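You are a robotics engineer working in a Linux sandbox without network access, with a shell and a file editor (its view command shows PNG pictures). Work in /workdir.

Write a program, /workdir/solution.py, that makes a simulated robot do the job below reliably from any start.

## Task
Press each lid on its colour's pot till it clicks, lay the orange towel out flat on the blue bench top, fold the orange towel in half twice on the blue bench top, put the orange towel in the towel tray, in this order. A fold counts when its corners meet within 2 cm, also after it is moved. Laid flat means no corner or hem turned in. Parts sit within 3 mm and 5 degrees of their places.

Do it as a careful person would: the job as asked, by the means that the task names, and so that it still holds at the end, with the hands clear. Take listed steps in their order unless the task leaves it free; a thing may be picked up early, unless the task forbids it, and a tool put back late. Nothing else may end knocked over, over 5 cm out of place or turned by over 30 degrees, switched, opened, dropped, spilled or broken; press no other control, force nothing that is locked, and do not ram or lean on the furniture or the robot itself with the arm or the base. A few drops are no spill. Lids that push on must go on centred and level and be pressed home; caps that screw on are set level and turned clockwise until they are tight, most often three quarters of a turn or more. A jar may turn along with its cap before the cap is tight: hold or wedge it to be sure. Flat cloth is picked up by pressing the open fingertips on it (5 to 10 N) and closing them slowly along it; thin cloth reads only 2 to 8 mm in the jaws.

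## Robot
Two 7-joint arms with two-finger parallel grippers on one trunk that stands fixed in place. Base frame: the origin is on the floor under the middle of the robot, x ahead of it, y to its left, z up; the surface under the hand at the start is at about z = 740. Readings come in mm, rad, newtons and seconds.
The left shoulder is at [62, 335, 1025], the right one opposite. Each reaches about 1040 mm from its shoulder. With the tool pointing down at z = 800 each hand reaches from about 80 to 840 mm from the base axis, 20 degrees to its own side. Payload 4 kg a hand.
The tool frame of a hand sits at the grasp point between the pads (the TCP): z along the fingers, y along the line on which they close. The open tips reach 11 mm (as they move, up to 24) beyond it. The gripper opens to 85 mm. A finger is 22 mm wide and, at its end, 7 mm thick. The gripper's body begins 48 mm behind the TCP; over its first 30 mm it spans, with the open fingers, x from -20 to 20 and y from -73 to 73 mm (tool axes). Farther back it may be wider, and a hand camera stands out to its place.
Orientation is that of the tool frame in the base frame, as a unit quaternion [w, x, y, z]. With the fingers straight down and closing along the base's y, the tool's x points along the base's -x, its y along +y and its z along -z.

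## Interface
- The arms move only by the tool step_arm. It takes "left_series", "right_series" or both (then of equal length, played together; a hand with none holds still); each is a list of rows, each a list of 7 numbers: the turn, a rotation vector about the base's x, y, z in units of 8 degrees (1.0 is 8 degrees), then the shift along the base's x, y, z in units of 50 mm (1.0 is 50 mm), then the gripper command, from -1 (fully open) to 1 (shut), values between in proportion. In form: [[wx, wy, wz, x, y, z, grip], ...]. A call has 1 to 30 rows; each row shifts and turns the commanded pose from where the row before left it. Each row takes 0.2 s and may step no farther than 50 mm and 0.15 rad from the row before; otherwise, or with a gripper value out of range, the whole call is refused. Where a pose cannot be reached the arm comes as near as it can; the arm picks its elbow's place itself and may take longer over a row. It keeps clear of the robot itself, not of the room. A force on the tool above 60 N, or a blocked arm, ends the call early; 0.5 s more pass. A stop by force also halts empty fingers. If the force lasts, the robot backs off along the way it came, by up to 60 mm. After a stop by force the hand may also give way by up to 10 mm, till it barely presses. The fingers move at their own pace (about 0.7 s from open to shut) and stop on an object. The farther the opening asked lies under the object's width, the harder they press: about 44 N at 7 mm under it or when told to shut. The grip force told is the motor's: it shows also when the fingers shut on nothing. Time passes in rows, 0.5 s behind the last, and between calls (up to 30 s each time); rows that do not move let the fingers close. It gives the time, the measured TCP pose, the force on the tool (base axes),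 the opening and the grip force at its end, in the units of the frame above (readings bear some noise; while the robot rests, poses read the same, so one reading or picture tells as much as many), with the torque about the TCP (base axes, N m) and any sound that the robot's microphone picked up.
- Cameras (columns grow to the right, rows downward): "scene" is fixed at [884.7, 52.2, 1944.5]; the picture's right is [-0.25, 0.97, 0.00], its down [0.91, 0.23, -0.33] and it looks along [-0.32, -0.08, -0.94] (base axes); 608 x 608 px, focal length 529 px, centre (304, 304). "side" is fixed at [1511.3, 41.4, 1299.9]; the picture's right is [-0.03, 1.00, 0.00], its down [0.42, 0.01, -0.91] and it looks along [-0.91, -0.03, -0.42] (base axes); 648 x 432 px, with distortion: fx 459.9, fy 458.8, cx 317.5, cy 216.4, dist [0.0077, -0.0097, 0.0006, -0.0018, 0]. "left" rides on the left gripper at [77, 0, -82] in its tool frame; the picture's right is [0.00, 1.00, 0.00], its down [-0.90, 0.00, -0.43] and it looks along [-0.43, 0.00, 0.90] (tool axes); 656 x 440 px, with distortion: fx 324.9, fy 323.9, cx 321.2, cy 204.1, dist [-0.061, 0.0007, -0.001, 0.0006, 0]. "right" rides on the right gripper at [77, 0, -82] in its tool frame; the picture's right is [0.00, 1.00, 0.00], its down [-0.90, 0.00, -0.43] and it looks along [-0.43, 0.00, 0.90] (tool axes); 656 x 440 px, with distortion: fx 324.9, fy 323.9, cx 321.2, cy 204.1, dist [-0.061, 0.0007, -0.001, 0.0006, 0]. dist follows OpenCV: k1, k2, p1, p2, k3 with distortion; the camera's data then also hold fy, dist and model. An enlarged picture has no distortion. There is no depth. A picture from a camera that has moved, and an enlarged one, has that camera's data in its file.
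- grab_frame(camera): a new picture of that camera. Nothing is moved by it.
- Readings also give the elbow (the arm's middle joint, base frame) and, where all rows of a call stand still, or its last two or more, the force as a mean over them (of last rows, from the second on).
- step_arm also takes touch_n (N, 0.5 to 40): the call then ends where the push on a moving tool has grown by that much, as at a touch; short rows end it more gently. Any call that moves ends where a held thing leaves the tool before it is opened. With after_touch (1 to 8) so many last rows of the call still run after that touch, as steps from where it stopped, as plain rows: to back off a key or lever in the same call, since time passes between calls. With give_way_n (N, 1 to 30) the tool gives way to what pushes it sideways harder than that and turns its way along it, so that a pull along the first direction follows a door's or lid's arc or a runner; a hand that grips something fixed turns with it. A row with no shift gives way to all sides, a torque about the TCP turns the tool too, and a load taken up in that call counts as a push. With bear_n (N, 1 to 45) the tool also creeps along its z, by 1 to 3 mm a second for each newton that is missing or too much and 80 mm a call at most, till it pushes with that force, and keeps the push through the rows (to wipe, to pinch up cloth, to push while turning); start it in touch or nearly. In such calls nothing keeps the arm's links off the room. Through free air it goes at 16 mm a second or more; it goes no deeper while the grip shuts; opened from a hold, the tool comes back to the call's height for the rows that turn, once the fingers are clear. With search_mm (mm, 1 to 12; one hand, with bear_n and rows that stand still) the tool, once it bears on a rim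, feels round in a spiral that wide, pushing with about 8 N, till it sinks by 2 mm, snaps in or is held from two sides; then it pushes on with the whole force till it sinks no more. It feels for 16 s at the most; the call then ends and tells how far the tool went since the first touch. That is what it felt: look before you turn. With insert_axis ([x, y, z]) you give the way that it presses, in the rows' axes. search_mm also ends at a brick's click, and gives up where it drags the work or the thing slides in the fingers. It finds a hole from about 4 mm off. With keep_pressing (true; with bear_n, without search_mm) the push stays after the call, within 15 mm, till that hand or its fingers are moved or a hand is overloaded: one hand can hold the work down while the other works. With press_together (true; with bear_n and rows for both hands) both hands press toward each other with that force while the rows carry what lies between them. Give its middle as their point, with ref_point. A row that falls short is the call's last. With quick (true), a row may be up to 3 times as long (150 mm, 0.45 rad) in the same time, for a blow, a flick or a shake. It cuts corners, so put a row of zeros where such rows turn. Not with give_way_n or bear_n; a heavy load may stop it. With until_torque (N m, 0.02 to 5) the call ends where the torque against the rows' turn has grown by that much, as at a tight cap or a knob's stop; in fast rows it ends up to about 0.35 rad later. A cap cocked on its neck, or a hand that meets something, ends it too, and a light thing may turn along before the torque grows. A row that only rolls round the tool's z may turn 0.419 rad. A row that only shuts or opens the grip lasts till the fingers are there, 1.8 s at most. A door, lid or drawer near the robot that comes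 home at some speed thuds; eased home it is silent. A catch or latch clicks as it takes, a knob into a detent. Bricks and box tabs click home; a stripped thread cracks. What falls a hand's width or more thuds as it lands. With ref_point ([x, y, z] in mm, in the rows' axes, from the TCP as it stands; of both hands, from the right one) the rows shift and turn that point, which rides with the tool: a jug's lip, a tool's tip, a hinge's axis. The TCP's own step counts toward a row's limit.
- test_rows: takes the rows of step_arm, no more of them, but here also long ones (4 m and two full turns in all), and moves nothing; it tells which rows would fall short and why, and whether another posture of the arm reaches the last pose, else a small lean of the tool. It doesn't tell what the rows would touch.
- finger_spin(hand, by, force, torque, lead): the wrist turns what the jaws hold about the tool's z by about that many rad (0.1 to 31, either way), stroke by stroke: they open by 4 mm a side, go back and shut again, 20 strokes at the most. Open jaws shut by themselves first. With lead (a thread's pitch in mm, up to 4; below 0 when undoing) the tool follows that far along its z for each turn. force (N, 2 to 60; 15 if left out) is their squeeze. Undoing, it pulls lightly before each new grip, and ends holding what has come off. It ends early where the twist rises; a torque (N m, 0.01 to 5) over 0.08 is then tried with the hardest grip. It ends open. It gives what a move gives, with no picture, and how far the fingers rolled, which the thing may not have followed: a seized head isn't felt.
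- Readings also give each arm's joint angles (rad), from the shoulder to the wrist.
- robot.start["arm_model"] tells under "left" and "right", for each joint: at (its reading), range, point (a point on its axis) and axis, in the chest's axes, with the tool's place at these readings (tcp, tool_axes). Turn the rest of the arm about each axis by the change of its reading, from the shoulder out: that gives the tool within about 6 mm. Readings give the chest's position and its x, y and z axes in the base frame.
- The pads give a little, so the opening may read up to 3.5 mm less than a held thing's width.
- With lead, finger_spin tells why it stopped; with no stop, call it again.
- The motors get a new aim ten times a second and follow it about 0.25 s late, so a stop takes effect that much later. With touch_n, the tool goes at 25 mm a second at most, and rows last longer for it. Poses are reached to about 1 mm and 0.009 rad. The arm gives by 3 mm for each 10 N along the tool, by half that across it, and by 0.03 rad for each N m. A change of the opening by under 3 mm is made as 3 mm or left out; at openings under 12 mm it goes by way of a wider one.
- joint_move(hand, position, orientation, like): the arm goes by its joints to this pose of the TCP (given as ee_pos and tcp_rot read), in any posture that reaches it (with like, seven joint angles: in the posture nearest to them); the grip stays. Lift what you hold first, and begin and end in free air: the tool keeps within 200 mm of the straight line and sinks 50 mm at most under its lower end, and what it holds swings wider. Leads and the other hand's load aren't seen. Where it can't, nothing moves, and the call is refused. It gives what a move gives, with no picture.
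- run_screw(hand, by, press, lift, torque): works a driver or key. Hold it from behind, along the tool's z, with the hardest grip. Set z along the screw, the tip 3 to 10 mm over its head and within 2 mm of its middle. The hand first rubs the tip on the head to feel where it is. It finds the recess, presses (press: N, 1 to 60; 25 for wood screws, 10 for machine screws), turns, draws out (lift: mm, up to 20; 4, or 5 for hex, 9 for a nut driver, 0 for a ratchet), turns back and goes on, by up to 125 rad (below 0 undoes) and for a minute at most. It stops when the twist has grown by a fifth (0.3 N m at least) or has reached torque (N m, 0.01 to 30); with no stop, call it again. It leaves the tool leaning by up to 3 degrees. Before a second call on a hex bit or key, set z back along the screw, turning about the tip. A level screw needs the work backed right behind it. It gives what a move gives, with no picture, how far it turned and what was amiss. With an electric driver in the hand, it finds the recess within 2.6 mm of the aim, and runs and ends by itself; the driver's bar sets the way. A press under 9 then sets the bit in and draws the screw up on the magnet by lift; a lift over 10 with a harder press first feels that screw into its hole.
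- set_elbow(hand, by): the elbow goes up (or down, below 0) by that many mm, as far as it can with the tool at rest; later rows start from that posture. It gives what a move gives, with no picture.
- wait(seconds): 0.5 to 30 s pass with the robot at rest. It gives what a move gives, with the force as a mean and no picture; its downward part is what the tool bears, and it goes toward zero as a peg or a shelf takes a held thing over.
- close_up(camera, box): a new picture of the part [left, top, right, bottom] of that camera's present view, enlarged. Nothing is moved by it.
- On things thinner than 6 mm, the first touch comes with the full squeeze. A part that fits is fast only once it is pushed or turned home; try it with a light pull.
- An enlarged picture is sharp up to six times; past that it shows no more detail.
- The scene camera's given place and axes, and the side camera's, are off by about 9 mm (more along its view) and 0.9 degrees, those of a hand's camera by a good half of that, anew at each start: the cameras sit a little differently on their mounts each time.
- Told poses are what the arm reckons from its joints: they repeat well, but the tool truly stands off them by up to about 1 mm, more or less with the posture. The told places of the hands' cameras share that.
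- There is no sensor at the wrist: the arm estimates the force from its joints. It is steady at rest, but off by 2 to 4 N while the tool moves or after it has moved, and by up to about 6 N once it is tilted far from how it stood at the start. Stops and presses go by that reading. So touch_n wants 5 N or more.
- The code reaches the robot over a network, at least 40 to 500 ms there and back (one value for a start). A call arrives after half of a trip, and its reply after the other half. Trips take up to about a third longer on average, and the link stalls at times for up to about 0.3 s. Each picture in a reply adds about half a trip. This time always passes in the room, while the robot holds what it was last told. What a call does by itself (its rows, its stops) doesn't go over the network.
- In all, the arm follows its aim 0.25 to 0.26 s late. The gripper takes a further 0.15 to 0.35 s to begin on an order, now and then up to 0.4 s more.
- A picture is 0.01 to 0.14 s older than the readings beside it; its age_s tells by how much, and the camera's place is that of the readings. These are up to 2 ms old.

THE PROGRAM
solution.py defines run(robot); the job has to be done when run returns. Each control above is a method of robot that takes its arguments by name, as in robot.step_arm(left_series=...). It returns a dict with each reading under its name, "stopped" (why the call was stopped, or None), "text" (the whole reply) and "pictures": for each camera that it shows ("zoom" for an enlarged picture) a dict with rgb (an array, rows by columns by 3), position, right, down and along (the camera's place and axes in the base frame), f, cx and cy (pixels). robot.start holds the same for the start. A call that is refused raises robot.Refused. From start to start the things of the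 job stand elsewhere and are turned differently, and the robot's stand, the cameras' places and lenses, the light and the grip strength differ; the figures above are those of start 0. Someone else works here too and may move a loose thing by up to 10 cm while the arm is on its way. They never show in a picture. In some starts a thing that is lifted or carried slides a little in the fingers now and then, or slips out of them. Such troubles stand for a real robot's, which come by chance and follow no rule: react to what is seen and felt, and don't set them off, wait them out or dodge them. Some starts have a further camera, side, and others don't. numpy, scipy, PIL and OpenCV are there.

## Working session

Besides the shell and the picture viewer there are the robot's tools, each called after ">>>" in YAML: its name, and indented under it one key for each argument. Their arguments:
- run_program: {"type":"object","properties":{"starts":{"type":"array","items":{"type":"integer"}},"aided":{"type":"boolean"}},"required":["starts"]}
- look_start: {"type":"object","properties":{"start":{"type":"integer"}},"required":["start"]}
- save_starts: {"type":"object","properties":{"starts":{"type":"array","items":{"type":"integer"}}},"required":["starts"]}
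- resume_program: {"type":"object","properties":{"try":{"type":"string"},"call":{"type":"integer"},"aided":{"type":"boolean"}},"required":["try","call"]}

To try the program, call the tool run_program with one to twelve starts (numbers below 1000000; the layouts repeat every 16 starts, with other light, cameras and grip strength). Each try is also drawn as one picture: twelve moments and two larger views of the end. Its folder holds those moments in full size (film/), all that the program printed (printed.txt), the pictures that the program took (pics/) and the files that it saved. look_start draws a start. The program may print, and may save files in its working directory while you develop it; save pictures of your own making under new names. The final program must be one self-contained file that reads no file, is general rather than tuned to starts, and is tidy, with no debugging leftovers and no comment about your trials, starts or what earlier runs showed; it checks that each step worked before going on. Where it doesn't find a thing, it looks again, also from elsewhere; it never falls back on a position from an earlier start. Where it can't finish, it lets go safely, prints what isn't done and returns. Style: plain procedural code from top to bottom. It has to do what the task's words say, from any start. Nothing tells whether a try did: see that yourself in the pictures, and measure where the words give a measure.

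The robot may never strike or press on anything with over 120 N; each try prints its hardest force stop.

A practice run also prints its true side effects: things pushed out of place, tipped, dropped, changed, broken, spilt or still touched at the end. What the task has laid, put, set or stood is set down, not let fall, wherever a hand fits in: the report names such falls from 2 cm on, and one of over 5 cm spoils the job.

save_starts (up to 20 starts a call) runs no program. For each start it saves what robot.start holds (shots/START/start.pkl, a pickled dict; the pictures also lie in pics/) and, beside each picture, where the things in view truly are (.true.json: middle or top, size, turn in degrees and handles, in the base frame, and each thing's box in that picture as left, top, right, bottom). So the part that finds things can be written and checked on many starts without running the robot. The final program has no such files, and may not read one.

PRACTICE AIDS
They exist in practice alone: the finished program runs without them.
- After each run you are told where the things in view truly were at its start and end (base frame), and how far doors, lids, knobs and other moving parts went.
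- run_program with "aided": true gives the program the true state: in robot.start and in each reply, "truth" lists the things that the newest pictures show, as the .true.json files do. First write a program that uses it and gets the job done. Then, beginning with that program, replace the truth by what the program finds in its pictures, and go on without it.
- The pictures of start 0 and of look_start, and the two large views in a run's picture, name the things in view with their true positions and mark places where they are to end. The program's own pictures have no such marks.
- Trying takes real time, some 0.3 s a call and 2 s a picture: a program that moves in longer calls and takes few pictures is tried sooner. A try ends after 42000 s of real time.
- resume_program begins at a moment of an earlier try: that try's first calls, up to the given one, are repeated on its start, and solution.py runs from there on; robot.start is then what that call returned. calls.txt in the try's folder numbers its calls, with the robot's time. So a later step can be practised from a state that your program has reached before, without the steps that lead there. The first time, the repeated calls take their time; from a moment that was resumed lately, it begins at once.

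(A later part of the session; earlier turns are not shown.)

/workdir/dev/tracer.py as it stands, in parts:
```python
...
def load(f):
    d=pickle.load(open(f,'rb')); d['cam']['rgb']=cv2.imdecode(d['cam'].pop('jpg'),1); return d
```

```bash
cd /workdir && ls && ls dev runs | head -80 && cat dev/lib.py dev/tracer.py dev/sheet.py
```

```text
dev
pics
runs
shots
solution.py
start0
v
dev:
__pycache__
calib.pkl
calib.py
calib2.py
lib.py
sheet.py
tracer.py

runs:
003_start0
004_start0
005_start0
005_start10
005_start5
006_start0
006_start1
006_start10
006_start12
006_start13
006_start14
006_start2
006_start4
006_start5
006_start6
006_start7
006_start9
import numpy as np, cv2, time
from scipy.spatial.transform import Rotation as Rot, Slerp

HANDS=('left','right')
SHOULDER={'left':np.array([62.,335,1025]),'right':np.array([62.,-335,1025])}
DOWN=np.diag([-1.,1,-1])
class S: pass
def init(robot):
    S.robot=robot; S.last=robot.start
    S.pos={};S.rot={};S.grip={}
    for h in HANDS:
        sync(h); w=S.last[h+'_gripper_width']
        S.grip[h]=0.0 if w<10 else w
    S.t0=time.time()
def quat(q): return Rot.from_quat([q[1],q[2],q[3],q[0]]).as_matrix()
def sync(h):
    S.pos[h]=np.array(S.last[h+'_ee_pos'],float); S.rot[h]=quat(S.last[h+'_tcp_rot'])
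def rz(d): return Rot.from_euler('z',d,degrees=True).as_matrix()
def rv(axis,d):
    a=np.array(axis,float); return Rot.from_rotvec(a/np.linalg.norm(a)*np.radians(d)).as_matrix()
def down(yaw): return rz(yaw)@DOWN
def gcmd(w): return float(np.clip(1-2*w/85,-1,1))
def rep(tag=''):
    r=S.last
    print(f"[{tag}] t={r['time']} real={time.time()-S.t0:.0f} stop={r['stopped']}", *[f"\n   {h[0]} p={r[h+'_ee_pos']} cmd={np.round(S.pos[h],1).tolist()} F={r[h+'_ft_force']} w={r[h+'_gripper_width']} gf={r[h+'_grasp_force']} q={r[h+'_joint angles']}" for h in HANDS])
    extra=[l for l in r['text'].split('\n') if not any(l.startswith(p) for p in('time','left_','right_','chest')) and 'joints allow' not in l]
    if extra: print('   ',extra)
def towel(r=None):
    for t in (r or S.last).get('truth',[]):
        if t['name']=='orange towel': return t
def play(tracks,**kw):
    """tracks: hand -> list of (pos, rot, width)"""
    n=max(len(t) for t in tracks.values())
    for i in range(0,n,30):
        args={}
        for h,t in tracks.items():
            t=list(t)+[t[-1]]*(n-len(t))
            rows=[];p,R=S.pos[h],S.rot[h]
            for q,Q,w in t[i:i+30]:
                rows.append([*(np.degrees(Rot.from_matrix(Q@R.T).as_rotvec())/8),*((np.array(q)-p)/50),gcmd(w)])
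                p,R=np.array(q,float),Q
            S.pos[h],S.rot[h],S.grip[h]=p,R,w
            args[h+'_series']=[[float(v) for v in r] for r in rows]
        S.last=S.robot.step_arm(**args,**kw)
        if S.last['stopped'] or kw.get('bear_n') or kw.get('touch_n'):
            for h in tracks: sync(h)
        if S.last['stopped']: break
        if 'out of reach' in S.last['text']:
            for h in tracks: sync(h)
            break
    return S.last
def line(p0,R0,w0,p1,R1,w1,n):
    d=Rot.from_matrix(R1@R0.T).as_rotvec()
    return [(p0+(np.array(p1)-p0)*k/n,Rot.from_rotvec(d*k/n).as_matrix()@R0,w0+(w1-w0)*k/n) for k in range(1,n+1)]
def legs(ways,step=45,turn=8):
    """ways: list of dict hand->(pos,rot,width); None keeps"""
    hs={h for w in ways for h in w if h in HANDS}
    cur={h:(S.pos[h],S.rot[h],S.grip[h]) for h in hs}; tr={h:[] for h in hs}
    for w in ways:
        nx={h:tuple(c if v is None else v for c,v in zip(cur[h],w.get(h,(None,)*3))) for h in hs}
        n=max([w.get('n',1)]+[int(np.ceil(max(np.linalg.norm(np.array(nx[h][0])-cur[h][0])/w.get('step',step),np.degrees(Rot.from_matrix(nx[h][1]@cur[h][1].T).magnitude())/turn)-1e-6)) for h in hs])
        for h in hs:
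            tr[h]+=line(*cur[h],*nx[h],n); cur[h]=(np.array(nx[h][0],float),nx[h][1],nx[h][2])
    return tr
def go(*ways,step=45,**kw): return play(legs(ways,step),**kw)
def mv(h,p=None,R=None,w=None,step=45,n=1,**kw): return go({h:(p,R,w),'n':n},step=step,**kw)
def pic(c):
    r=S.robot.grab_frame(camera=c); S.seen=r; return r['pictures'][c]
def zoom(c,box):
    r=S.robot.close_up(camera=c,box=[int(b) for b in box]); S.seen=r; return r['pictures']['zoom']
def project(c,P):
    P=np.atleast_2d(P)-c['position']; z=P@c['along']; x=P@c['right']/z; y=P@c['down']/z
    k1,k2,p1,p2,k3=c.get('dist',np.zeros(5)); r2=x*x+y*y; g=1+k1*r2+k2*r2**2+k3*r2**3
    return np.stack([c['cx']+c['f']*(x*g+2*p1*x*y+p2*(r2+2*x*x)),c['cy']+c.get('fy',c['f'])*(y*g+p1*(r2+2*y*y)+2*p2*x*y)],1)
def zoom_at(cam,P,rad):
    c=S.cams[cam] if hasattr(S,'cams') and cam in S.cams else None
    if cam in HANDS:
        R=quat(S.last[cam+'_tcp_rot']); p=np.array(S.last[cam+'_ee_pos'])
        c=dict(position=p+R@[77,0,-82],right=R@[0,1,0],down=R@[-.902,0,-.431],along=R@[-.431,0,.902],f=324.9,cx=321.2,cy=204.1); H,W=440,656
    else: H,W=c['rgb'].shape[:2]
    u,v=project(c,P)[0]; s=rad*c['f']/((np.array(P)-c['position'])@c['along'])
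    return zoom(cam,[max(0,u-s*W/H),max(0,v-s),min(W,u+s*W/H),min(H,v+s)])
def cams(start):
    import pickle
    S.cams={k:v for k,v in pickle.load(open(f'/workdir/shots/{start}/start.pkl','rb'))['pictures'].items() if k not in HANDS}
def aim(z,x):
    z=np.array(z,float);z/=np.linalg.norm(z);x=np.array(x,float);x-=z*(x@z);x/=np.linalg.norm(x)
    return np.stack([x,np.cross(z,x),z],1)

import pickle
def log(tag,cam):
    r=S.seen
    S.n=getattr(S,'n',0)+1
    pickle.dump(dict(tag=tag,cam=cam,truth=r.get('truth'),state={k:v for k,v in S.last.items() if k not in('pictures','text')}),open(f'log_{S.n:02d}_{tag}.pkl','wb'))
def tw(tag=''):
    t=towel(); print(f"  <{tag}> t={S.last['time']} real={time.time()-S.t0:.0f} own={np.round(t['own_corners']).astype(int).tolist()} open={t['lies_open']} top={t['top_z']} w={S.last['left_gripper_width']},{S.last['right_gripper_width']} err={[round(float(np.linalg.norm(S.pos[h]-S.last[h+'_ee_pos'])),1) for h in HANDS]} F={S.last['left_ft_force']},{S.last['right_ft_force']} {S.last['stopped'] or ''}")
    return np.array(t['own_corners'])
def thing(name):
    for t in S.last['truth']:
        if t['name']==name: return t
def unit(v): v=np.array(v,float); return v/np.linalg.norm(v)
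def azim(h,p): d=np.array(p)[:2]-SHOULDER[h][:2]; return np.degrees(np.arctan2(d[1],d[0]))
def reach_ok(h,p,R,dmax=705,bmax=105):
    w=np.array(p)-310*R[:,2]-SHOULDER[h]; D=np.linalg.norm(w)
    if D>dmax: return False
    r=np.hypot(*w[:2]); el=np.arctan2(w[2],r)-np.arccos(np.clip((314.3**2+D*D-420.8**2)/(2*314.3*D),-1,1))
    f=np.array([*(w[:2]/r*np.cos(el)),np.sin(el)])
    return np.degrees(np.arccos(f@R[:,2]))<bmax
def lean(h,p,R):
    a=np.radians(azim(h,p)); ax=[np.sin(a),-np.cos(a),0]
    for t in range(0,91,2):
        Q=rv(ax,t)@R
        if reach_ok(h,p,Q): return Q
    return Q
def yaw_for(h,p,d,pref=180):
    """yaw whose closing line lies along d, nearest to azimuth+pref"""
    y=np.degrees(np.arctan2(d[1],d[0]))-90; c=azim(h,p)+pref
    return c+(y-c+90)%180-90

def home(h,p,yaw=180):
    R=down(yaw); q=Rot.from_matrix(R).as_quat(); a=-np.radians(azim(h,p))
    S.last=S.robot.joint_move(hand=h,position=list(map(float,p)),orientation=[q[3],*q[:3]],like=[a,.45,0,1.5,0,1.2,0]); sync(h)
def rays(c,uv):
    K=np.array([[c['f'],0,c['cx']],[0,c.get('fy',c['f']),c['cy']],[0,0,1]])
    xy=cv2.undistortPoints(np.array(uv,float).reshape(-1,1,2),K,np.array(c.get('dist',np.zeros(5)),float)).reshape(-1,2)
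    return xy[:,:1]*c['right']+xy[:,1:]*c['down']+c['along']
def onplane(c,uv,z):
    d=rays(c,uv); return c['position']+d*((z-c['position'][2])/d[:,2:])
HUES={'red':1,'yellow':48,'green':110,'purple':268}
def blobs(c,name):
    hsv=cv2.cvtColor(cv2.GaussianBlur(c['rgb'],(0,0),.8).astype(np.float32)/255,cv2.COLOR_RGB2HSV)
    m=(np.abs((hsv[...,0]-HUES[name]+180)%360-180)<(9 if name in('red','yellow') else 25))&(hsv[...,1]>(.55 if name=='yellow' else .42))&(hsv[...,2]>.1)
    m=cv2.morphologyEx(m.astype(np.uint8),cv2.MORPH_OPEN,np.ones((3,3),np.uint8))
    return [k[:,0].astype(float) for k in cv2.findContours(m,cv2.RETR_EXTERNAL,cv2.CHAIN_APPROX_NONE)[0] if cv2.contourArea(k)>150]
def circle(P):
    s=np.linalg.lstsq(np.c_[2*P[:,:2],np.ones(len(P))],(P[:,:2]**2).sum(1),rcond=None)[0]; r=np.sqrt(s[2]+s[:2]@s[:2])
    return s[:2],r,np.std(np.linalg.norm(P[:,:2]-s[:2],axis=1))
"""Development wrapper: writes each call, its reply and the truth to trace.txt; keeps pictures with their state."""
import numpy as np, time, pickle, sys, builtins, cv2
class Trace:
    def __init__(s,robot):
        s.r=robot; s.start=robot.start; s.Refused=robot.Refused; s.f=open('trace.txt','w',buffering=1); s.n=0; s.t0=time.time(); s.state=robot.start
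    def note(s,*a): s.f.write('## '+' '.join(map(str,a))+'\n')
    def __getattr__(s,name):
        def call(**kw):
            try: r=getattr(s.r,name)(**kw)
            except s.Refused as e:
                s.f.write(f'REFUSED {name} {e}\n'); raise
            s.n+=1
            opts={k:(len(v) if k.endswith('series') else v) for k,v in kw.items() if k not in('like','orientation')}
            fr=sys._getframe(1); who=[]
            while fr and fr.f_code.co_name!='run' and len(who)<6: who.append(fr.f_code.co_name); fr=fr.f_back
            line=f"{s.n} {name} {'<'.join(who[1:][-3:])} {opts}"
            if 'time' in r:
                s.state=r
                line+=f" t={r['time']} real={time.time()-s.t0:.0f}"
                for h in('left','right'):
                    if h+'_series' in kw or kw.get('hand')==h: line+=f"\n     {h[0]} {r[h+'_ee_pos']} F={r[h+'_ft_force']} w={r[h+'_gripper_width']} g={r[h+'_grasp_force']} q={np.round(r[h+'_joint angles'],1).tolist()}"
                ex=[l for l in r['text'].split('\n') if not l.startswith(('time','left_','right_','chest')) and 'joints allow' not in l]
                if ex: line+='\n     !! '+' | '.join(ex)
                for t in r.get('truth',[]):
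                    if t['name']=='orange towel':
                        x=f"\n     towel {np.round(t['own_corners']).astype(int).tolist()} open={t['lies_open']} top={t['top_z']}"
                        if x!=getattr(s,'__dict__').get('lt'): line+=x; s.lt=x
                    elif 'lid' in t['name']:
                        x=(t['centre'],t['tilt'])
                        if x!=s.__dict__.get(t['name']): line+=f"\n     {t['name']} {x}"; s.__dict__[t['name']]=x
            elif name=='test_rows': line+=' '+r['text']
            for c,p in r['pictures'].items():
                q={k:v for k,v in p.items() if k!='rgb'}; q['jpg']=cv2.imencode('.png',p['rgb'])[1]
                pickle.dump(dict(cam=q,camera=kw.get('camera'),who=who,truth=r.get('truth'),state={k:v for k,v in s.state.items() if k not in('pictures','text')}),open(f'shot_{s.n:03d}.pkl','wb'))
            s.f.write(line+'\n')
            return r
        return call
def load(f):
    d=pickle.load(open(f,'rb')); d['cam']['rgb']=cv2.imdecode(d['cam'].pop('jpg'),1); return d
import sys,glob,cv2,numpy as np,os
run=sorted(glob.glob('/workdir/runs/'+sys.argv[1]+'*'))[-1]
pat=sys.argv[2] if len(sys.argv)>2 else '*'
cols=int(sys.argv[3]) if len(sys.argv)>3 else 3
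W=int(sys.argv[4]) if len(sys.argv)>4 else 600
fs=[]
for p in pat.split(','):
    if '-' in p and p[0].isdigit():
        a,b=map(int,p.split('-')); fs+=[f for f in sorted(glob.glob(run+'/pics/*.png')) if a<=int(os.path.basename(f).split('_')[0])<=b]
    elif p[0]=='/': fs+=sorted(glob.glob(run+p))
    else: fs+=[f for f in sorted(glob.glob(run+'/pics/'+p+'*.png')) if not os.path.basename(f).startswith('000')]
ims=[]
for f in fs:
    im=cv2.imread(f); s=min(W/im.shape[1],W*.72/im.shape[0]); im=cv2.resize(im,None,fx=s,fy=s,interpolation=cv2.INTER_AREA)
    im=cv2.copyMakeBorder(im,0,int(W*.72)+1-im.shape[0],0,W+1-im.shape[1],0); cv2.putText(im,os.path.basename(f)[:-4],(5,18),0,.55,(0,255,255),2); ims.append(im)
while len(ims)%cols: ims.append(ims[0]*0)
cv2.imwrite('/workdir/v/a.png',np.vstack([np.hstack(ims[i:i+cols]) for i in range(0,len(ims),cols)]))
print(run,len(fs))
```

```bash
cd /workdir && cat solution.py && cat dev/calib.py
```

```text
import sys; sys.path.insert(0,'/workdir/dev')
from lib import *
from tracer import Trace
def run(robot):
    robot=Trace(robot); init(robot)
    b=thing('blue bench top')['top']; x0=b[0]-350; ys=b[1]-320; xs=x0+195
    lids={n:np.array(thing(n+' pot lid')['centre']) for n in HUES if thing(n+' pot lid')}
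    home('left',[480,250,1050]); home('right',[xs-40,ys,1000])
    zoom('right',[110,180,530,400]); zoom('left',[110,180,530,400])
    def cam_at(h,p,yaw,pitch=15):
        R=down(yaw)@rv([0,1,0],pitch); return (np.array(p)-R@[77,0,-82],R,None)
    views=[]
    for yaw,dx,dy,z,pitch in [(90,0,0,1000,20),(180,0,0,1080,20),(270,0,0,1000,20),(270,0,150,980,-5),(90,0,-150,980,-5)]:
        go({'right':cam_at('right',[xs+dx,ys+dy,z],yaw,pitch),'n':2},{'n':1}); views.append(pic('right'))
    pots={}
    for n in HUES:
        est=[]
        for c in (views[0],views[2]):
            f=[circle(onplane(c,k,783)) for k in blobs(c,n)]
            f=[q for q in f if abs(q[0][1]-ys)<30 and 15<q[1]<24 and q[2]<1.5]
            if f: est.append(f[0][0]); robot.note(n,f)
        if len(est)==2: pots[n]=np.mean(est,0)
    robot.note(pots)
    k=0
    for n in [n for n in HUES if n in pots and n in lids][:2]:
        g=lids[n]; y=180
        if abs(g[1]-ys)<90 and g[0]<xs+170: y=90
        R=lean('right',[*g[:2],764],down(y)) if y==90 else down(y)
        if y==180:
            y=azim('right',g)+180; R=lean('right',[*g[:2],764],down(y))
        tilt=np.arccos(-R[2,2]); tip=np.array([*g[:2],742.5+11*np.sin(tilt)]); p=tip-R[:,2]*21.2
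        go({'right':([*p[:2],900],R,64)},{'right':(p+[0,0,50],R,64)}); zoom('right',[110,60,530,340])
        go({'right':(p,R,64),'step':20},{'right':(None,None,0)})
        q=np.array([*pots[n],783+11*np.sin(tilt)])-R[:,2]*21.2
        go({'right':([*p[:2],q[2]+40],None,None)},{'right':(q+[0,0,25],None,None)},{'n':1}); zoom('right',[110,60,530,340])
        mv('right',q+[0,0,6],step=10)
        mv('right',q+[0,0,-12],step=2,touch_n=6)
        for i in range(5):
            mv('right',S.pos['right']+[0,0,-3.5],n=2)
            if 'click' in S.last['text'] or S.last['right_ft_force'][2]>45: break
        mv('right',w=64)
        mv('right',S.pos['right']+[0,0,50]);zoom('right',[110,60,530,340]); mv('right',S.pos['right']+[0,0,60])
    mv('right',[350,ys-250,1050],down(150))
    for yaw,dx,dy,z,pitch in [(270,0,200,1020,-5),(200,60,220,1050,5),(270,0,260,940,-25)]:
        go({'left':cam_at('left',[xs+dx,ys+dy,z],yaw,pitch),'n':2},{'n':1}); pic('left')
import sys,glob; sys.path.insert(0,'/workdir/dev')
from lib import *; from tracer import load
from scipy.optimize import least_squares
def fix(c,st,h,m):
    R=quat(st[h+'_tcp_rot']); A=Rot.from_rotvec(R@m[3:]).as_matrix(); c=dict(c)
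    c['position']=c['position']+R@m[:3]
    for k in('right','down','along'): c[k]=A@c[k]
    return c
def cen(P):
    m=cv2.moments(np.float32(P[:,:2]-P[0,:2])); return np.array([m['m10'],m['m01']])/m['m00']+P[0,:2],np.sqrt(m['m00']/np.pi)
out={}
for run in sorted(glob.glob('/workdir/runs/006*')):
    S_=[load(f) for f in sorted(glob.glob(run+'/shot*'))]
    V=S_[2:7]; b=[t for t in V[0]['truth'] if 'bench' in t['name']][0]['top']; ys=b[1]-300
    obs=[];P0=[];lob=[]
    for i,n in enumerate(HUES):
        e=[]
        for v in V:
            L=[t for t in v['truth'] if t['name']==n+' pot lid']
            for k in blobs(v['cam'],n):
                q=circle(onplane(v['cam'],k,780))
                if abs(q[0][1]-ys)<45 and 17<q[1]<21 and q[2]<.4: obs.append((i,v,k[::3])); e.append(q[0])
                P=onplane(v['cam'],k,746); q=circle(P)
                if L and np.linalg.norm(q[0]-L[0]['centre'][:2])<20 and 24<q[1]<28 and q[2]<1.2 and k.min()>2 and k[:,0].max()<653: lob.append((np.array(L[0]['centre'][:2]),v,k))
        P0.append(np.mean(e,0))
    def res(x):
        r=[x[:3]/5*.3,x[3:6]/.008*.3]
        for i,v,k in obs:
            q=circle(onplane(fix(v['cam'],v['state'],'right',x[:6]),k,x[6])); r+= [q[0]-x[8+2*i:10+2*i],[(q[1]-x[7])]]
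        for p,v,k in lob: r.append(.7*(cen(onplane(fix(v['cam'],v['state'],'right',x[:6]),k,746))[0]-p))
        return np.concatenate(r)
    x0=np.r_[np.zeros(6),786,19,np.ravel(P0)]
    s=least_squares(res,x0,x_scale=np.r_[1,1,1,.003,.003,.003,np.ones(10)],loss='soft_l1')
    x=s.x; print(run[-7:],len(obs),len(lob),'t',np.round(x[:3],1),'r',np.round(np.degrees(x[3:6]),2),'z,r',np.round(x[6:8],2),'rms',round(s.fun.std(),2),np.round(x[8:].reshape(4,2)-[b[0]-350,ys],1).tolist())
    out[run]=(x,V[0])
pickle.dump(out,open('/workdir/dev/calib.pkl','wb'))
```

View /workdir/start0/pics/000_scene.png

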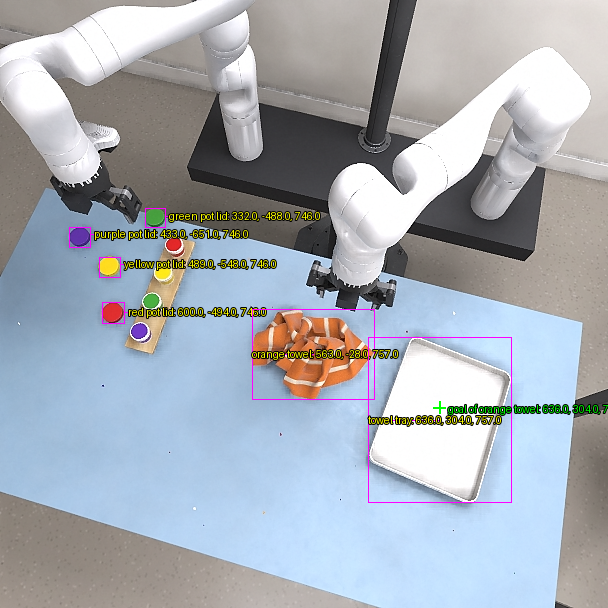

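```bash
cd /workdir && cat runs/006_start0/trace.txt | cut -c1-260 | head -70; cat runs/006_start0/printed.txt | head; ls runs/006_start0; python3 dev/calib.py
```

```text
1 joint_move  {'hand': 'left', 'position': [480.0, 250.0, 1050.0]} t=8.5 real=21
     l [480.1, 250.4, 1050.2] F=[0.3, -1.3, -0.4] w=85.0 g=0.0 q=[0.3, 0.3, 0.2, 1.5, -0.0, 1.4, -0.1]
     red pot lid ([600.0, -494.0, 746.0], 0)
     yellow pot lid ([489.0, -548.0, 746.0], 0)
     green pot lid ([332.0, -488.0, 746.0], 0)
     purple pot lid ([433.0, -651.0, 746.0], 0)
     towel [[536, -58, 741], [634, -135, 743], [642, -44, 741], [527, 131, 741]] open=0.31 top=807.0
2 joint_move  {'hand': 'right', 'position': [485.0, -420.0, 1000.0]} t=17.4 real=42
     r [484.8, -419.7, 1000.3] F=[0.1, -0.9, 1.4] w=85.0 g=0.1 q=[-0.0, 0.3, 0.2, 1.6, -0.1, 1.2, 0.3]
3 close_up  {'camera': 'right', 'box': [110, 180, 530, 400]}
4 close_up  {'camera': 'left', 'box': [110, 180, 530, 400]}
5 step_arm go {'right_series': 13} t=21.2 real=51
     r [525.8, -375.6, 896.9] F=[-1.2, -1.1, 2.5] w=85.0 g=0.0 q=[0.6, 0.6, 0.7, 1.7, -0.0, 0.9, -1.6]
6 grab_frame  {'camera': 'right'}
7 step_arm go {'right_series': 13} t=24.9 real=60
     r [481.7, -420.3, 978.0] F=[0.6, 0.6, 0.1] w=85.0 g=0.1 q=[-0.4, 0.2, -0.1, 2.0, -0.1, 0.6, 0.3]
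8 grab_frame  {'camera': 'right'}
9 step_arm go {'right_series': 13} t=28.5 real=70
     r [525.1, -464.9, 896.5] F=[0.0, 0.5, 1.3] w=85.0 g=0.2 q=[-0.8, 0.7, -0.6, 1.5, 0.0, 1.1, 1.9]
10 grab_frame  {'camera': 'right'}
11 step_arm go {'right_series': 5} t=30.6 real=75
     r [525.3, -353.9, 905.2] F=[0.0, 0.3, 0.9] w=85.0 g=0.1 q=[-0.3, 0.5, -0.4, 1.7, 0.3, 1.0, 1.3]
12 grab_frame  {'camera': 'right'}
13 step_arm go {'right_series': 24} t=35.6 real=88
     r [523.9, -452.5, 905.4] F=[0.3, 0.5, 0.9] w=85.0 g=0.0 q=[-0.9, 1.5, -2.1, 1.6, 1.5, 2.1, 3.1]
     !! right hand out of reach, approached as far as the arm can: row 18 (row 18: joint 6, 7 at its end (1 is at the shoulder); short by 6.0 mm and 0.14 rad)
14 grab_frame  {'camera': 'right'}
## red [(array([ 401.13952222, -404.38103312]), np.float64(19.554775797665695), np.float64(0.19877761965279098))]
## red [(array([ 398.28615643, -395.14831557]), np.float64(19.43040818682104), np.float64(0.21081049895319148))]
## yellow [(array([ 481.77617489, -404.66056292]), np.float64(19.285335090207578), np.float64(0.18338332714480274))]
## yellow [(array([ 478.35923339, -396.16597573]), np.float64(18.778084547466825), np.float64(0.5601501837045529))]
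## green [(array([ 562.20767188, -404.63433249]), np.float64(19.041228350649046), np.float64(0.1962863143811568))]
## green [(array([ 559.02805456, -395.51817938]), np.float64(19.076081984821734), np.float64(0.18615595844138974))]
## purple [(array([ 642.22785369, -404.98962039]), np.float64(19.029310080902142), np.float64(0.21269594392607474))]
## purple [(array([ 639.79621159, -395.71731089]), np.float64(19.282715904350713), np.float64(0.20270552611855394))]
## {'red': array([ 399.71283932, -399.76467435]), 'yellow': array([ 480.06770414, -400.41326932]), 'green': array([ 560.61786322, -400.07625594]), 'purple': array([ 641.01203264, -400.35346564])}
15 step_arm go {'right_series': 9} t=37.3 real=93
     r [523.6, -451.1, 904.5] F=[0.8, 0.2, 0.6] w=82.2 g=0.1 q=[-0.9, 1.5, -2.1, 1.6, 1.5, 2.0, 3.1]
     !! right hand out of reach, approached as far as the arm can: row 1 (row 1: joint 6, 7 at its end (1 is at the shoulder); short by 13.0 mm and 0.122 rad)
16 close_up  {'camera': 'right', 'box': [110, 60, 530, 340]}
17 step_arm go {'right_series': 10} t=38.9 real=97
     r [523.6, -451.1, 904.5] F=[0.4, 0.6, 0.8] w=64.4 g=0.0 q=[-0.9, 1.5, -2.1, 1.6, 1.5, 2.0, 3.1]
     !! right hand out of reach, approached as far as the arm can: row 1 (row 1: joint 6, 7 at its end (1 is at the shoulder); short by 18.0 mm and 0.087 rad)
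18 step_arm go {'right_series': 9} t=40.6 real=100
     r [524.9, -451.9, 901.9] F=[0.4, 1.1, 0.6] w=0.0 g=33.6 q=[-0.9, 1.5, -2.1, 1.6, 1.5, 2.0, 3.1]
     !! right hand out of reach, approached as far as the arm can: row 1 (row 1: joint 6, 7 at its end (1 is at the shoulder); short by 33.0 mm and 0.0 rad)
19 close_up  {'camera': 'right', 'box': [110, 60, 530, 340]}
20 step_arm go<mv {'right_series': 17} t=44.9 real=112
     r [398.8, -398.9, 810.6] F=[0.8, 0.3, 1.5] w=0.0 g=34.1 q=[-1.0, 1.5, -1.8, 2.2, 1.4, 1.7, 2.7]
21 step_arm go<mv {'right_series': 9, 'touch_n': 6} t=46.1 real=115
     r [399.0, -398.8, 810.6] F=[0.4, 0.2, 1.8] w=0.0 g=33.8 q=[-1.0, 1.5, -1.8, 2.2, 1.4, 1.7, 2.7]
     !! stopped in row 3 (right hand): the force on the tool changed by as much as was asked; the commanded pose now lies on the row's line, as far along as the tool got
22 step_arm go<mv {'right_series': 2} t=47.2 real=119
     r [398.9, -398.8, 810.5] F=[-1.0, 0.3, 11.0] w=0.0 g=33.2 q=[-1.0, 1.5, -1.8, 2.2, 1.4, 1.7, 2.7]
23 step_arm go<mv {'right_series': 2} t=48.3 real=121
     r [399.0, -398.7, 810.5] F=[-2.4, 0.3, 18.3] w=0.0 g=33.9 q=[-1.0, 1.5, -1.8, 2.2, 1.4, 1.7, 2.7]
24 step_arm go<mv {'right_series': 2} t=49.3 real=125
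     r [399.0, -398.7, 810.5] F=[-3.9, 0.6, 27.9] w=0.0 g=34.1 q=[-1.0, 1.5, -1.8, 2.2, 1.4, 1.7, 2.7]
25 step_arm go<mv {'right_series': 2} t=50.4 real=127
     r [399.0, -398.7, 810.4] F=[-5.2, 0.7, 35.4] w=0.0 g=33.9 q=[-1.0, 1.5, -1.8, 2.2, 1.4, 1.7, 2.7]
26 step_arm go<mv {'right_series': 2} t=51.5 real=130
     r [399.0, -398.6, 810.4] F=[-6.7, 0.6, 44.7] w=0.0 g=33.8 q=[-1.0, 1.5, -1.8, 2.2, 1.4, 1.7, 2.7]
27 step_arm go<mv {'right_series': 1} t=54.0 real=135
     r [399.1, -399.6, 810.8] F=[-0.3, 0.8, 1.0] w=64.0 g=0.0 q=[-1.0, 1.5, -1.8, 2.2, 1.4, 1.7, 2.7]
28 step_arm go<mv {'right_series': 2} t=55.1 real=137
     r [398.7, -398.8, 843.1] F=[0.2, 1.0, 0.1] w=64.0 g=0.1 q=[-1.0, 1.4, -1.9, 2.1, 1.3, 1.7, 2.7]
29 close_up  {'camera': 'right', 'box': [110, 60, 530, 340]}
30 step_arm go<mv {'right_series': 2} t=56.5 real=141
     r [398.3, -398.9, 903.3] F=[0.1, 0.6, -0.4] w=64.0 g=0.0 q=[-1.0, 1.3, -2.0, 2.1, 1.2, 1.7, 2.7]
31 step_arm go {'right_series': 17} t=58.0 real=144
calls.txt
film
film.png
pics
printed.txt
shot_003.pkl
shot_004.pkl
shot_006.pkl
shot_008.pkl
shot_010.pkl
shot_012.pkl
shot_014.pkl
shot_016.pkl
shot_019.pkl
shot_029.pkl
shot_032.pkl
shot_035.pkl
shot_045.pkl
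shot_049.pkl
shot_051.pkl
shot_053.pkl
solution.py
trace.txt
_start0 15 7 t [-6.7  2.5 11.4] r [ 0.22 -0.51  0.22] z,r [785.42  17.78] rms 0.27 [[78.6, -0.9], [153.4, -1.5], [228.3, -1.7], [303.1, -2.1]]
_start1 18 7 t [ 6.9 -6.9  4.2] r [ 0.18  0.57 -0.46] z,r [785.03  17.85] rms 0.48 [[75.6, -0.2], [151.3, 0.0], [226.6, 0.7], [302.2, 0.9]]
start10 17 2 t [  6.8  -8.  -12.2] r [-0.19 -0.01  0.07] z,r [786.76  18.12] rms 0.24 [[75.7, 1.4], [151.6, 0.9], [227.4, 0.6], [303.4, 0.2]]
start12 16 3 t [-8.7 -1.8  2.6] r [-0.4   0.45 -0.39] z,r [785.9   17.79] rms 0.27 [[76.4, -0.7], [151.7, -0.6], [227.1, -0.3], [302.2, -0.1]]
start13 17 6 t [ 2.   2.8 -2.4] r [-0.55 -0.46  0.31] z,r [786.12  18.03] rms 0.29 [[77.9, 1.0], [153.7, 0.2], [229.3, -0.4], [304.9, -1.1]]
start14 17 5 t [ 2.4  0.  -1.5] r [ 0.45 -0.33 -0.1 ] z,r [785.95  17.81] rms 0.21 [[76.3, 0.2], [152.0, -0.1], [227.5, -0.1], [303.2, -0.3]]
_start2 17 1 t [ 3.8 -0.2 -8.8] r [-0.08 -0.09  0.3 ] z,r [785.41  17.89] rms 0.21 [[78.4, 1.5], [154.2, 0.7], [230.0, 0.4], [305.7, -0.4]]
_start4 18 6 t [ 0.7 -2.9  0.8] r [ 0.32 -0.19  0.68] z,r [785.87  18.14] rms 0.31 [[77.7, 0.4], [153.5, -0.7], [229.2, -1.1], [305.0, -2.0]]
_start5 16 6 t [-0.7 -2.7 21.4] r [ 0.25 -0.39 -0.14] z,r [785.45  17.97] rms 0.3 [[75.5, -1.3], [151.1, -0.9], [226.5, -0.3], [302.1, 0.3]]
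_start6 18 7 t [-1.9 -3.  12.4] r [ 0.36 -0.27  0.01] z,r [785.76  18.1 ] rms 0.34 [[76.3, 0.6], [152.1, 0.1], [227.8, 0.2], [303.9, -0.1]]
_start7 18 6 t [-8.  -0.8  9.2] r [ 0.37 -0.41 -0.07] z,r [785.34  17.69] rms 0.29 [[76.6, -1.8], [151.3, -1.6], [226.0, -1.1], [300.7, -0.8]]
_start9 15 5 t [ 8.9 -4.1 -2.4] r [ 0.13 -0.23  0.77] z,r [785.9   17.67] rms 0.3 [[78.2, 0.6], [153.5, -0.3], [228.9, -0.7], [304.3, -1.5]]
```

```bash
cd /workdir && python3 - <<'E'
import pickle,json,glob,numpy as np
for s in range(16):
    d=json.load(open(sorted(glob.glob(f'shots/{s}/pics/*scene*.true.json'))[0]))
    L=d if isinstance(d,list) else d.get('things',d)
    T={t['name']:t for t in L}
    b=T.get('blue bench top',{}).get('top')
    print(s,'bench',b,'tray',T['towel tray'].get('top'),T['towel tray'].get('yaw'),[ (n[0],np.round(T[n]['centre'][:2]).astype(int).tolist()) for n in T if 'lid' in n], 'towel',np.round(T['orange towel'].get('centre',[0])).tolist() if 'orange towel' in T else None)
print(json.dumps(L)[:3000])
E
```

```text
0 bench [680.0, -100.0, 740.0] tray None -97.0 [('r', [600, -494]), ('y', [489, -548]), ('g', [332, -488]), ('p', [433, -651])] towel [563.0, -28.0, 757.0]
1 bench [680.0, 50.0, 740.0] tray None -109.0 [('r', [498, -451]), ('y', [761, -437]), ('g', [372, -310]), ('p', [460, -354])] towel [543.0, 25.0, 758.0]Traceback (most recent call last):
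  File "<stdin>", line 7, in <module>
KeyError: 'towel tray'
```

```bash
cd /workdir && python3 - <<'E'
import pickle,json,glob,numpy as np
for s in range(16):
    T={}
    for f in sorted(glob.glob(f'shots/{s}/pics/*.true.json')):
        d=json.load(open(f))
        L=d if isinstance(d,list) else d.get('things',d)
        T.update({t['name']:t for t in L})
    b=T.get('blue bench top',{}).get('top')
    tr=[v for k,v in T.items() if 'tray' in k][0]
    print(s,'bench',b,tr['name'],tr.get('top') or tr.get('centre'),tr.get('yaw'),[ (n[0],np.round(T[n]['centre'][:2]).astype(int).tolist()) for n in T if 'lid' in n], 'towel',np.round(T['orange towel'].get('centre',[0])).tolist() if 'orange towel' in T else None)
print(json.dumps(list(T.values()))[:3000])
E
grep -h "lid\|click" runs/006_start*/trace.txt | sort | uniq -c | sort -rn | head -70 | tail -30; grep -l click runs/006*/trace.txt
```

```text
0 bench [680.0, -100.0, 740.0] tray [636.0, 304.0, 744.0] -97.0 [('r', [600, -494]), ('y', [489, -548]), ('g', [332, -488]), ('p', [433, -651])] towel [563.0, -28.0, 757.0]
1 bench [680.0, 50.0, 740.0] tray [537.0, 434.0, 744.0] -109.0 [('r', [498, -451]), ('y', [761, -437]), ('g', [372, -310]), ('p', [460, -354])] towel [543.0, 25.0, 758.0]
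2 bench [680.0, 50.0, 740.0] tray [600.0, 435.0, 744.0] -78.0 [('r', [431, -436]), ('y', [819, -179]), ('g', [610, -366]), ('p', [599, -488])] towel [607.0, 52.0, 758.0]
3 bench [580.0, 50.0, 740.0] tray [439.0, 381.0, 744.0] -79.0 [('r', [631, -178]), ('y', [507, -486]), ('g', [360, -393]), ('p', [351, -485])] towel [548.0, 20.0, 758.0]
4 bench [630.0, 0.0, 740.0] tray [594.0, 427.0, 744.0] -110.0 [('r', [694, -304]), ('y', [335, -465]), ('g', [338, -373]), ('p', [452, -411])] towel [583.0, -15.0, 757.0]
5 bench [630.0, -50.0, 740.0] tray [523.0, 333.0, 744.0] -70.0 [('r', [565, -431]), ('y', [342, -514]), ('g', [631, -531]), ('p', [438, -500])] towel [502.0, -14.0, 757.0]
6 bench [630.0, 0.0, 740.0] tray [552.0, 352.0, 744.0] -79.0 [('r', [733, -423]), ('y', [546, -400]), ('g', [559, -503]), ('p', [451, -428])] towel [578.0, -1.0, 758.0]
7 bench [680.0, 0.0, 740.0] tray [626.0, 357.0, 744.0] -102.0 [('r', [575, -395]), ('y', [826, -334]), ('g', [630, -537]), ('p', [419, -382])] towel [576.0, 68.0, 756.0]
8 bench [580.0, -100.0, 740.0] tray [529.0, 254.0, 744.0] -66.0 [('r', [741, -435]), ('y', [644, -541]), ('g', [291, -541]), ('p', [446, -523])] towel [520.0, -45.0, 757.0]
9 bench [680.0, -100.0, 740.0] tray [592.0, 329.0, 744.0] -95.0 [('r', [569, -550]), ('y', [754, -382]), ('g', [707, -514]), ('p', [472, -515])] towel [623.0, -16.0, 758.0]
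10 bench [730.0, -50.0, 740.0] tray [673.0, 253.0, 744.0] -90.0 [('r', [668, -519]), ('y', [880, -292]), ('g', [554, -595]), ('p', [539, -485])] towel [585.0, -89.0, 757.0]
11 bench [630.0, -50.0, 740.0] tray [454.0, 350.0, 744.0] -85.0 [('r', [490, -620]), ('y', [467, -480]), ('g', [603, -478]), ('p', [742, -420])] towel [526.0, 40.0, 758.0]
12 bench [730.0, -50.0, 740.0] tray [666.0, 261.0, 744.0] -95.0 [('r', [489, -456]), ('y', [777, -408]), ('g', [696, -499]), ('p', [593, -612])] towel [624.0, -56.0, 758.0]
13 bench [730.0, -150.0, 740.0] tray [572.0, 151.0, 744.0] -86.0 [('r', [518, -576]), ('y', [845, -486]), ('g', [459, -674]), ('p', [602, -605])] towel [627.0, -103.0, 758.0]
14 bench [630.0, -100.0, 740.0] tray [574.0, 279.0, 744.0] -103.0 [('r', [565, -521]), ('y', [398, -493]), ('g', [356, -614]), ('p', [646, -571])] towel [525.0, -91.0, 759.0]
15 bench [680.0, -50.0, 740.0] tray [598.0, 358.0, 744.0] -63.0 [('r', [550, -444]), ('y', [780, -360]), ('g', [622, -565]), ('p', [449, -507])] towel [552.0, -63.0, 760.0]
[{"name": "red pot lid", "centre": [550.0, -444.0, 746.0], "size": [49.0, 49.0, 12.0], "yaw": 176.0, "tilt": 0, "foot_top_z": [740.0, 752.0], "box": [143, 278, 171, 298]}, {"name": "yellow pot lid", "centre": [780.0, -360.0, 746.0], "size": [49.0, 49.0, 12.0], "yaw": -9.0, "tilt": 0, "foot_top_z": [740.0, 752.0], "box": [236, 324, 266, 349]}, {"name": "green pot lid", "centre": [622.0, -565.0, 746.0], "size": [49.0, 49.0, 12.0], "yaw": 50.0, "tilt": 0, "foot_top_z": [740.0, 752.0], "box": [82, 318, 116, 342]}, {"name": "purple pot lid", "centre": [449.0, -507.0, 746.0], "size": [49.0, 49.0, 12.0], "yaw": -26.0, "tilt": 0, "foot_top_z": [740.0, 752.0], "box": [97, 266, 124, 284]}, {"name": "orange towel", "centre": [552.0, -63.0, 760.0], "corners": [[596.0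, 37.0, 742.0], [457.0, 72.0, 741.0], [485.0, -133.0, 758.0], [605.0, -151.0, 746.0]], "top_z": 802.0, "own_corners": [[544.0, -91.0, 741.0], [605.0, -151.0, 746.0], [630.0, -51.0, 741.0], [457.0, 72.0, 741.0]], "lies_open": 0.28, "box": [279, 209, 366, 259]}, {"name": "blue bench top", "top": [680.0, -50.0, 740.0], "size": [1380.0, 700.0], "yaw": -90.0}, {"name": "tray", "top": [598.0, 358.0, 744.0], "size": [234.0, 294.0], "yaw": -63.0}, {"name": "towel tray", "centre": [598.0, 358.0, 757.0], "size": [240.0, 300.0, 35.0], "yaw": -63.0, "tilt": 0, "foot_top_z": [740.0, 775.0], "box": [391, 173, 523, 233]}]
      1      red pot lid ([565.0, -521.0, 746.0], 0)
      1      red pot lid ([565.0, -431.0, 746.0], 0)
      1      red pot lid ([518.0, -576.0, 746.0], 0)
      1      red pot lid ([498.0, -451.0, 746.0], 0)
      1      red pot lid ([489.0, -456.0, 746.0], 0)
      1      red pot lid ([431.0, -436.0, 746.0], 0)
      1      purple pot lid ([646.0, -571.0, 746.0], 0)
      1      purple pot lid ([602.0, -605.0, 746.0], 0)
      1      purple pot lid ([599.0, -488.0, 746.0], 0)
      1      purple pot lid ([593.0, -612.0, 746.0], 0)
      1      purple pot lid ([539.0, -485.0, 746.0], 0)
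      1      purple pot lid ([472.0, -515.0, 746.0], 0)
      1      purple pot lid ([460.0, -354.0, 746.0], 0)
      1      purple pot lid ([452.0, -411.0, 746.0], 0)
      1      purple pot lid ([451.0, -428.0, 746.0], 0)
      1      purple pot lid ([438.0, -500.0, 746.0], 0)
      1      purple pot lid ([433.0, -651.0, 746.0], 0)
      1      purple pot lid ([419.0, -382.0, 746.0], 0)
      1      green pot lid ([707.0, -514.0, 746.0], 0)
      1      green pot lid ([696.0, -499.0, 746.0], 0)
      1      green pot lid ([631.0, -531.0, 746.0], 0)
      1      green pot lid ([630.0, -537.0, 746.0], 0)
      1      green pot lid ([610.0, -366.0, 746.0], 0)
      1      green pot lid ([559.0, -503.0, 746.0], 0)
      1      green pot lid ([554.0, -595.0, 746.0], 0)
      1      green pot lid ([459.0, -674.0, 746.0], 0)
      1      green pot lid ([372.0, -310.0, 746.0], 0)
      1      green pot lid ([356.0, -614.0, 746.0], 0)
      1      green pot lid ([338.0, -373.0, 746.0], 0)
      1      green pot lid ([332.0, -488.0, 746.0], 0)
```

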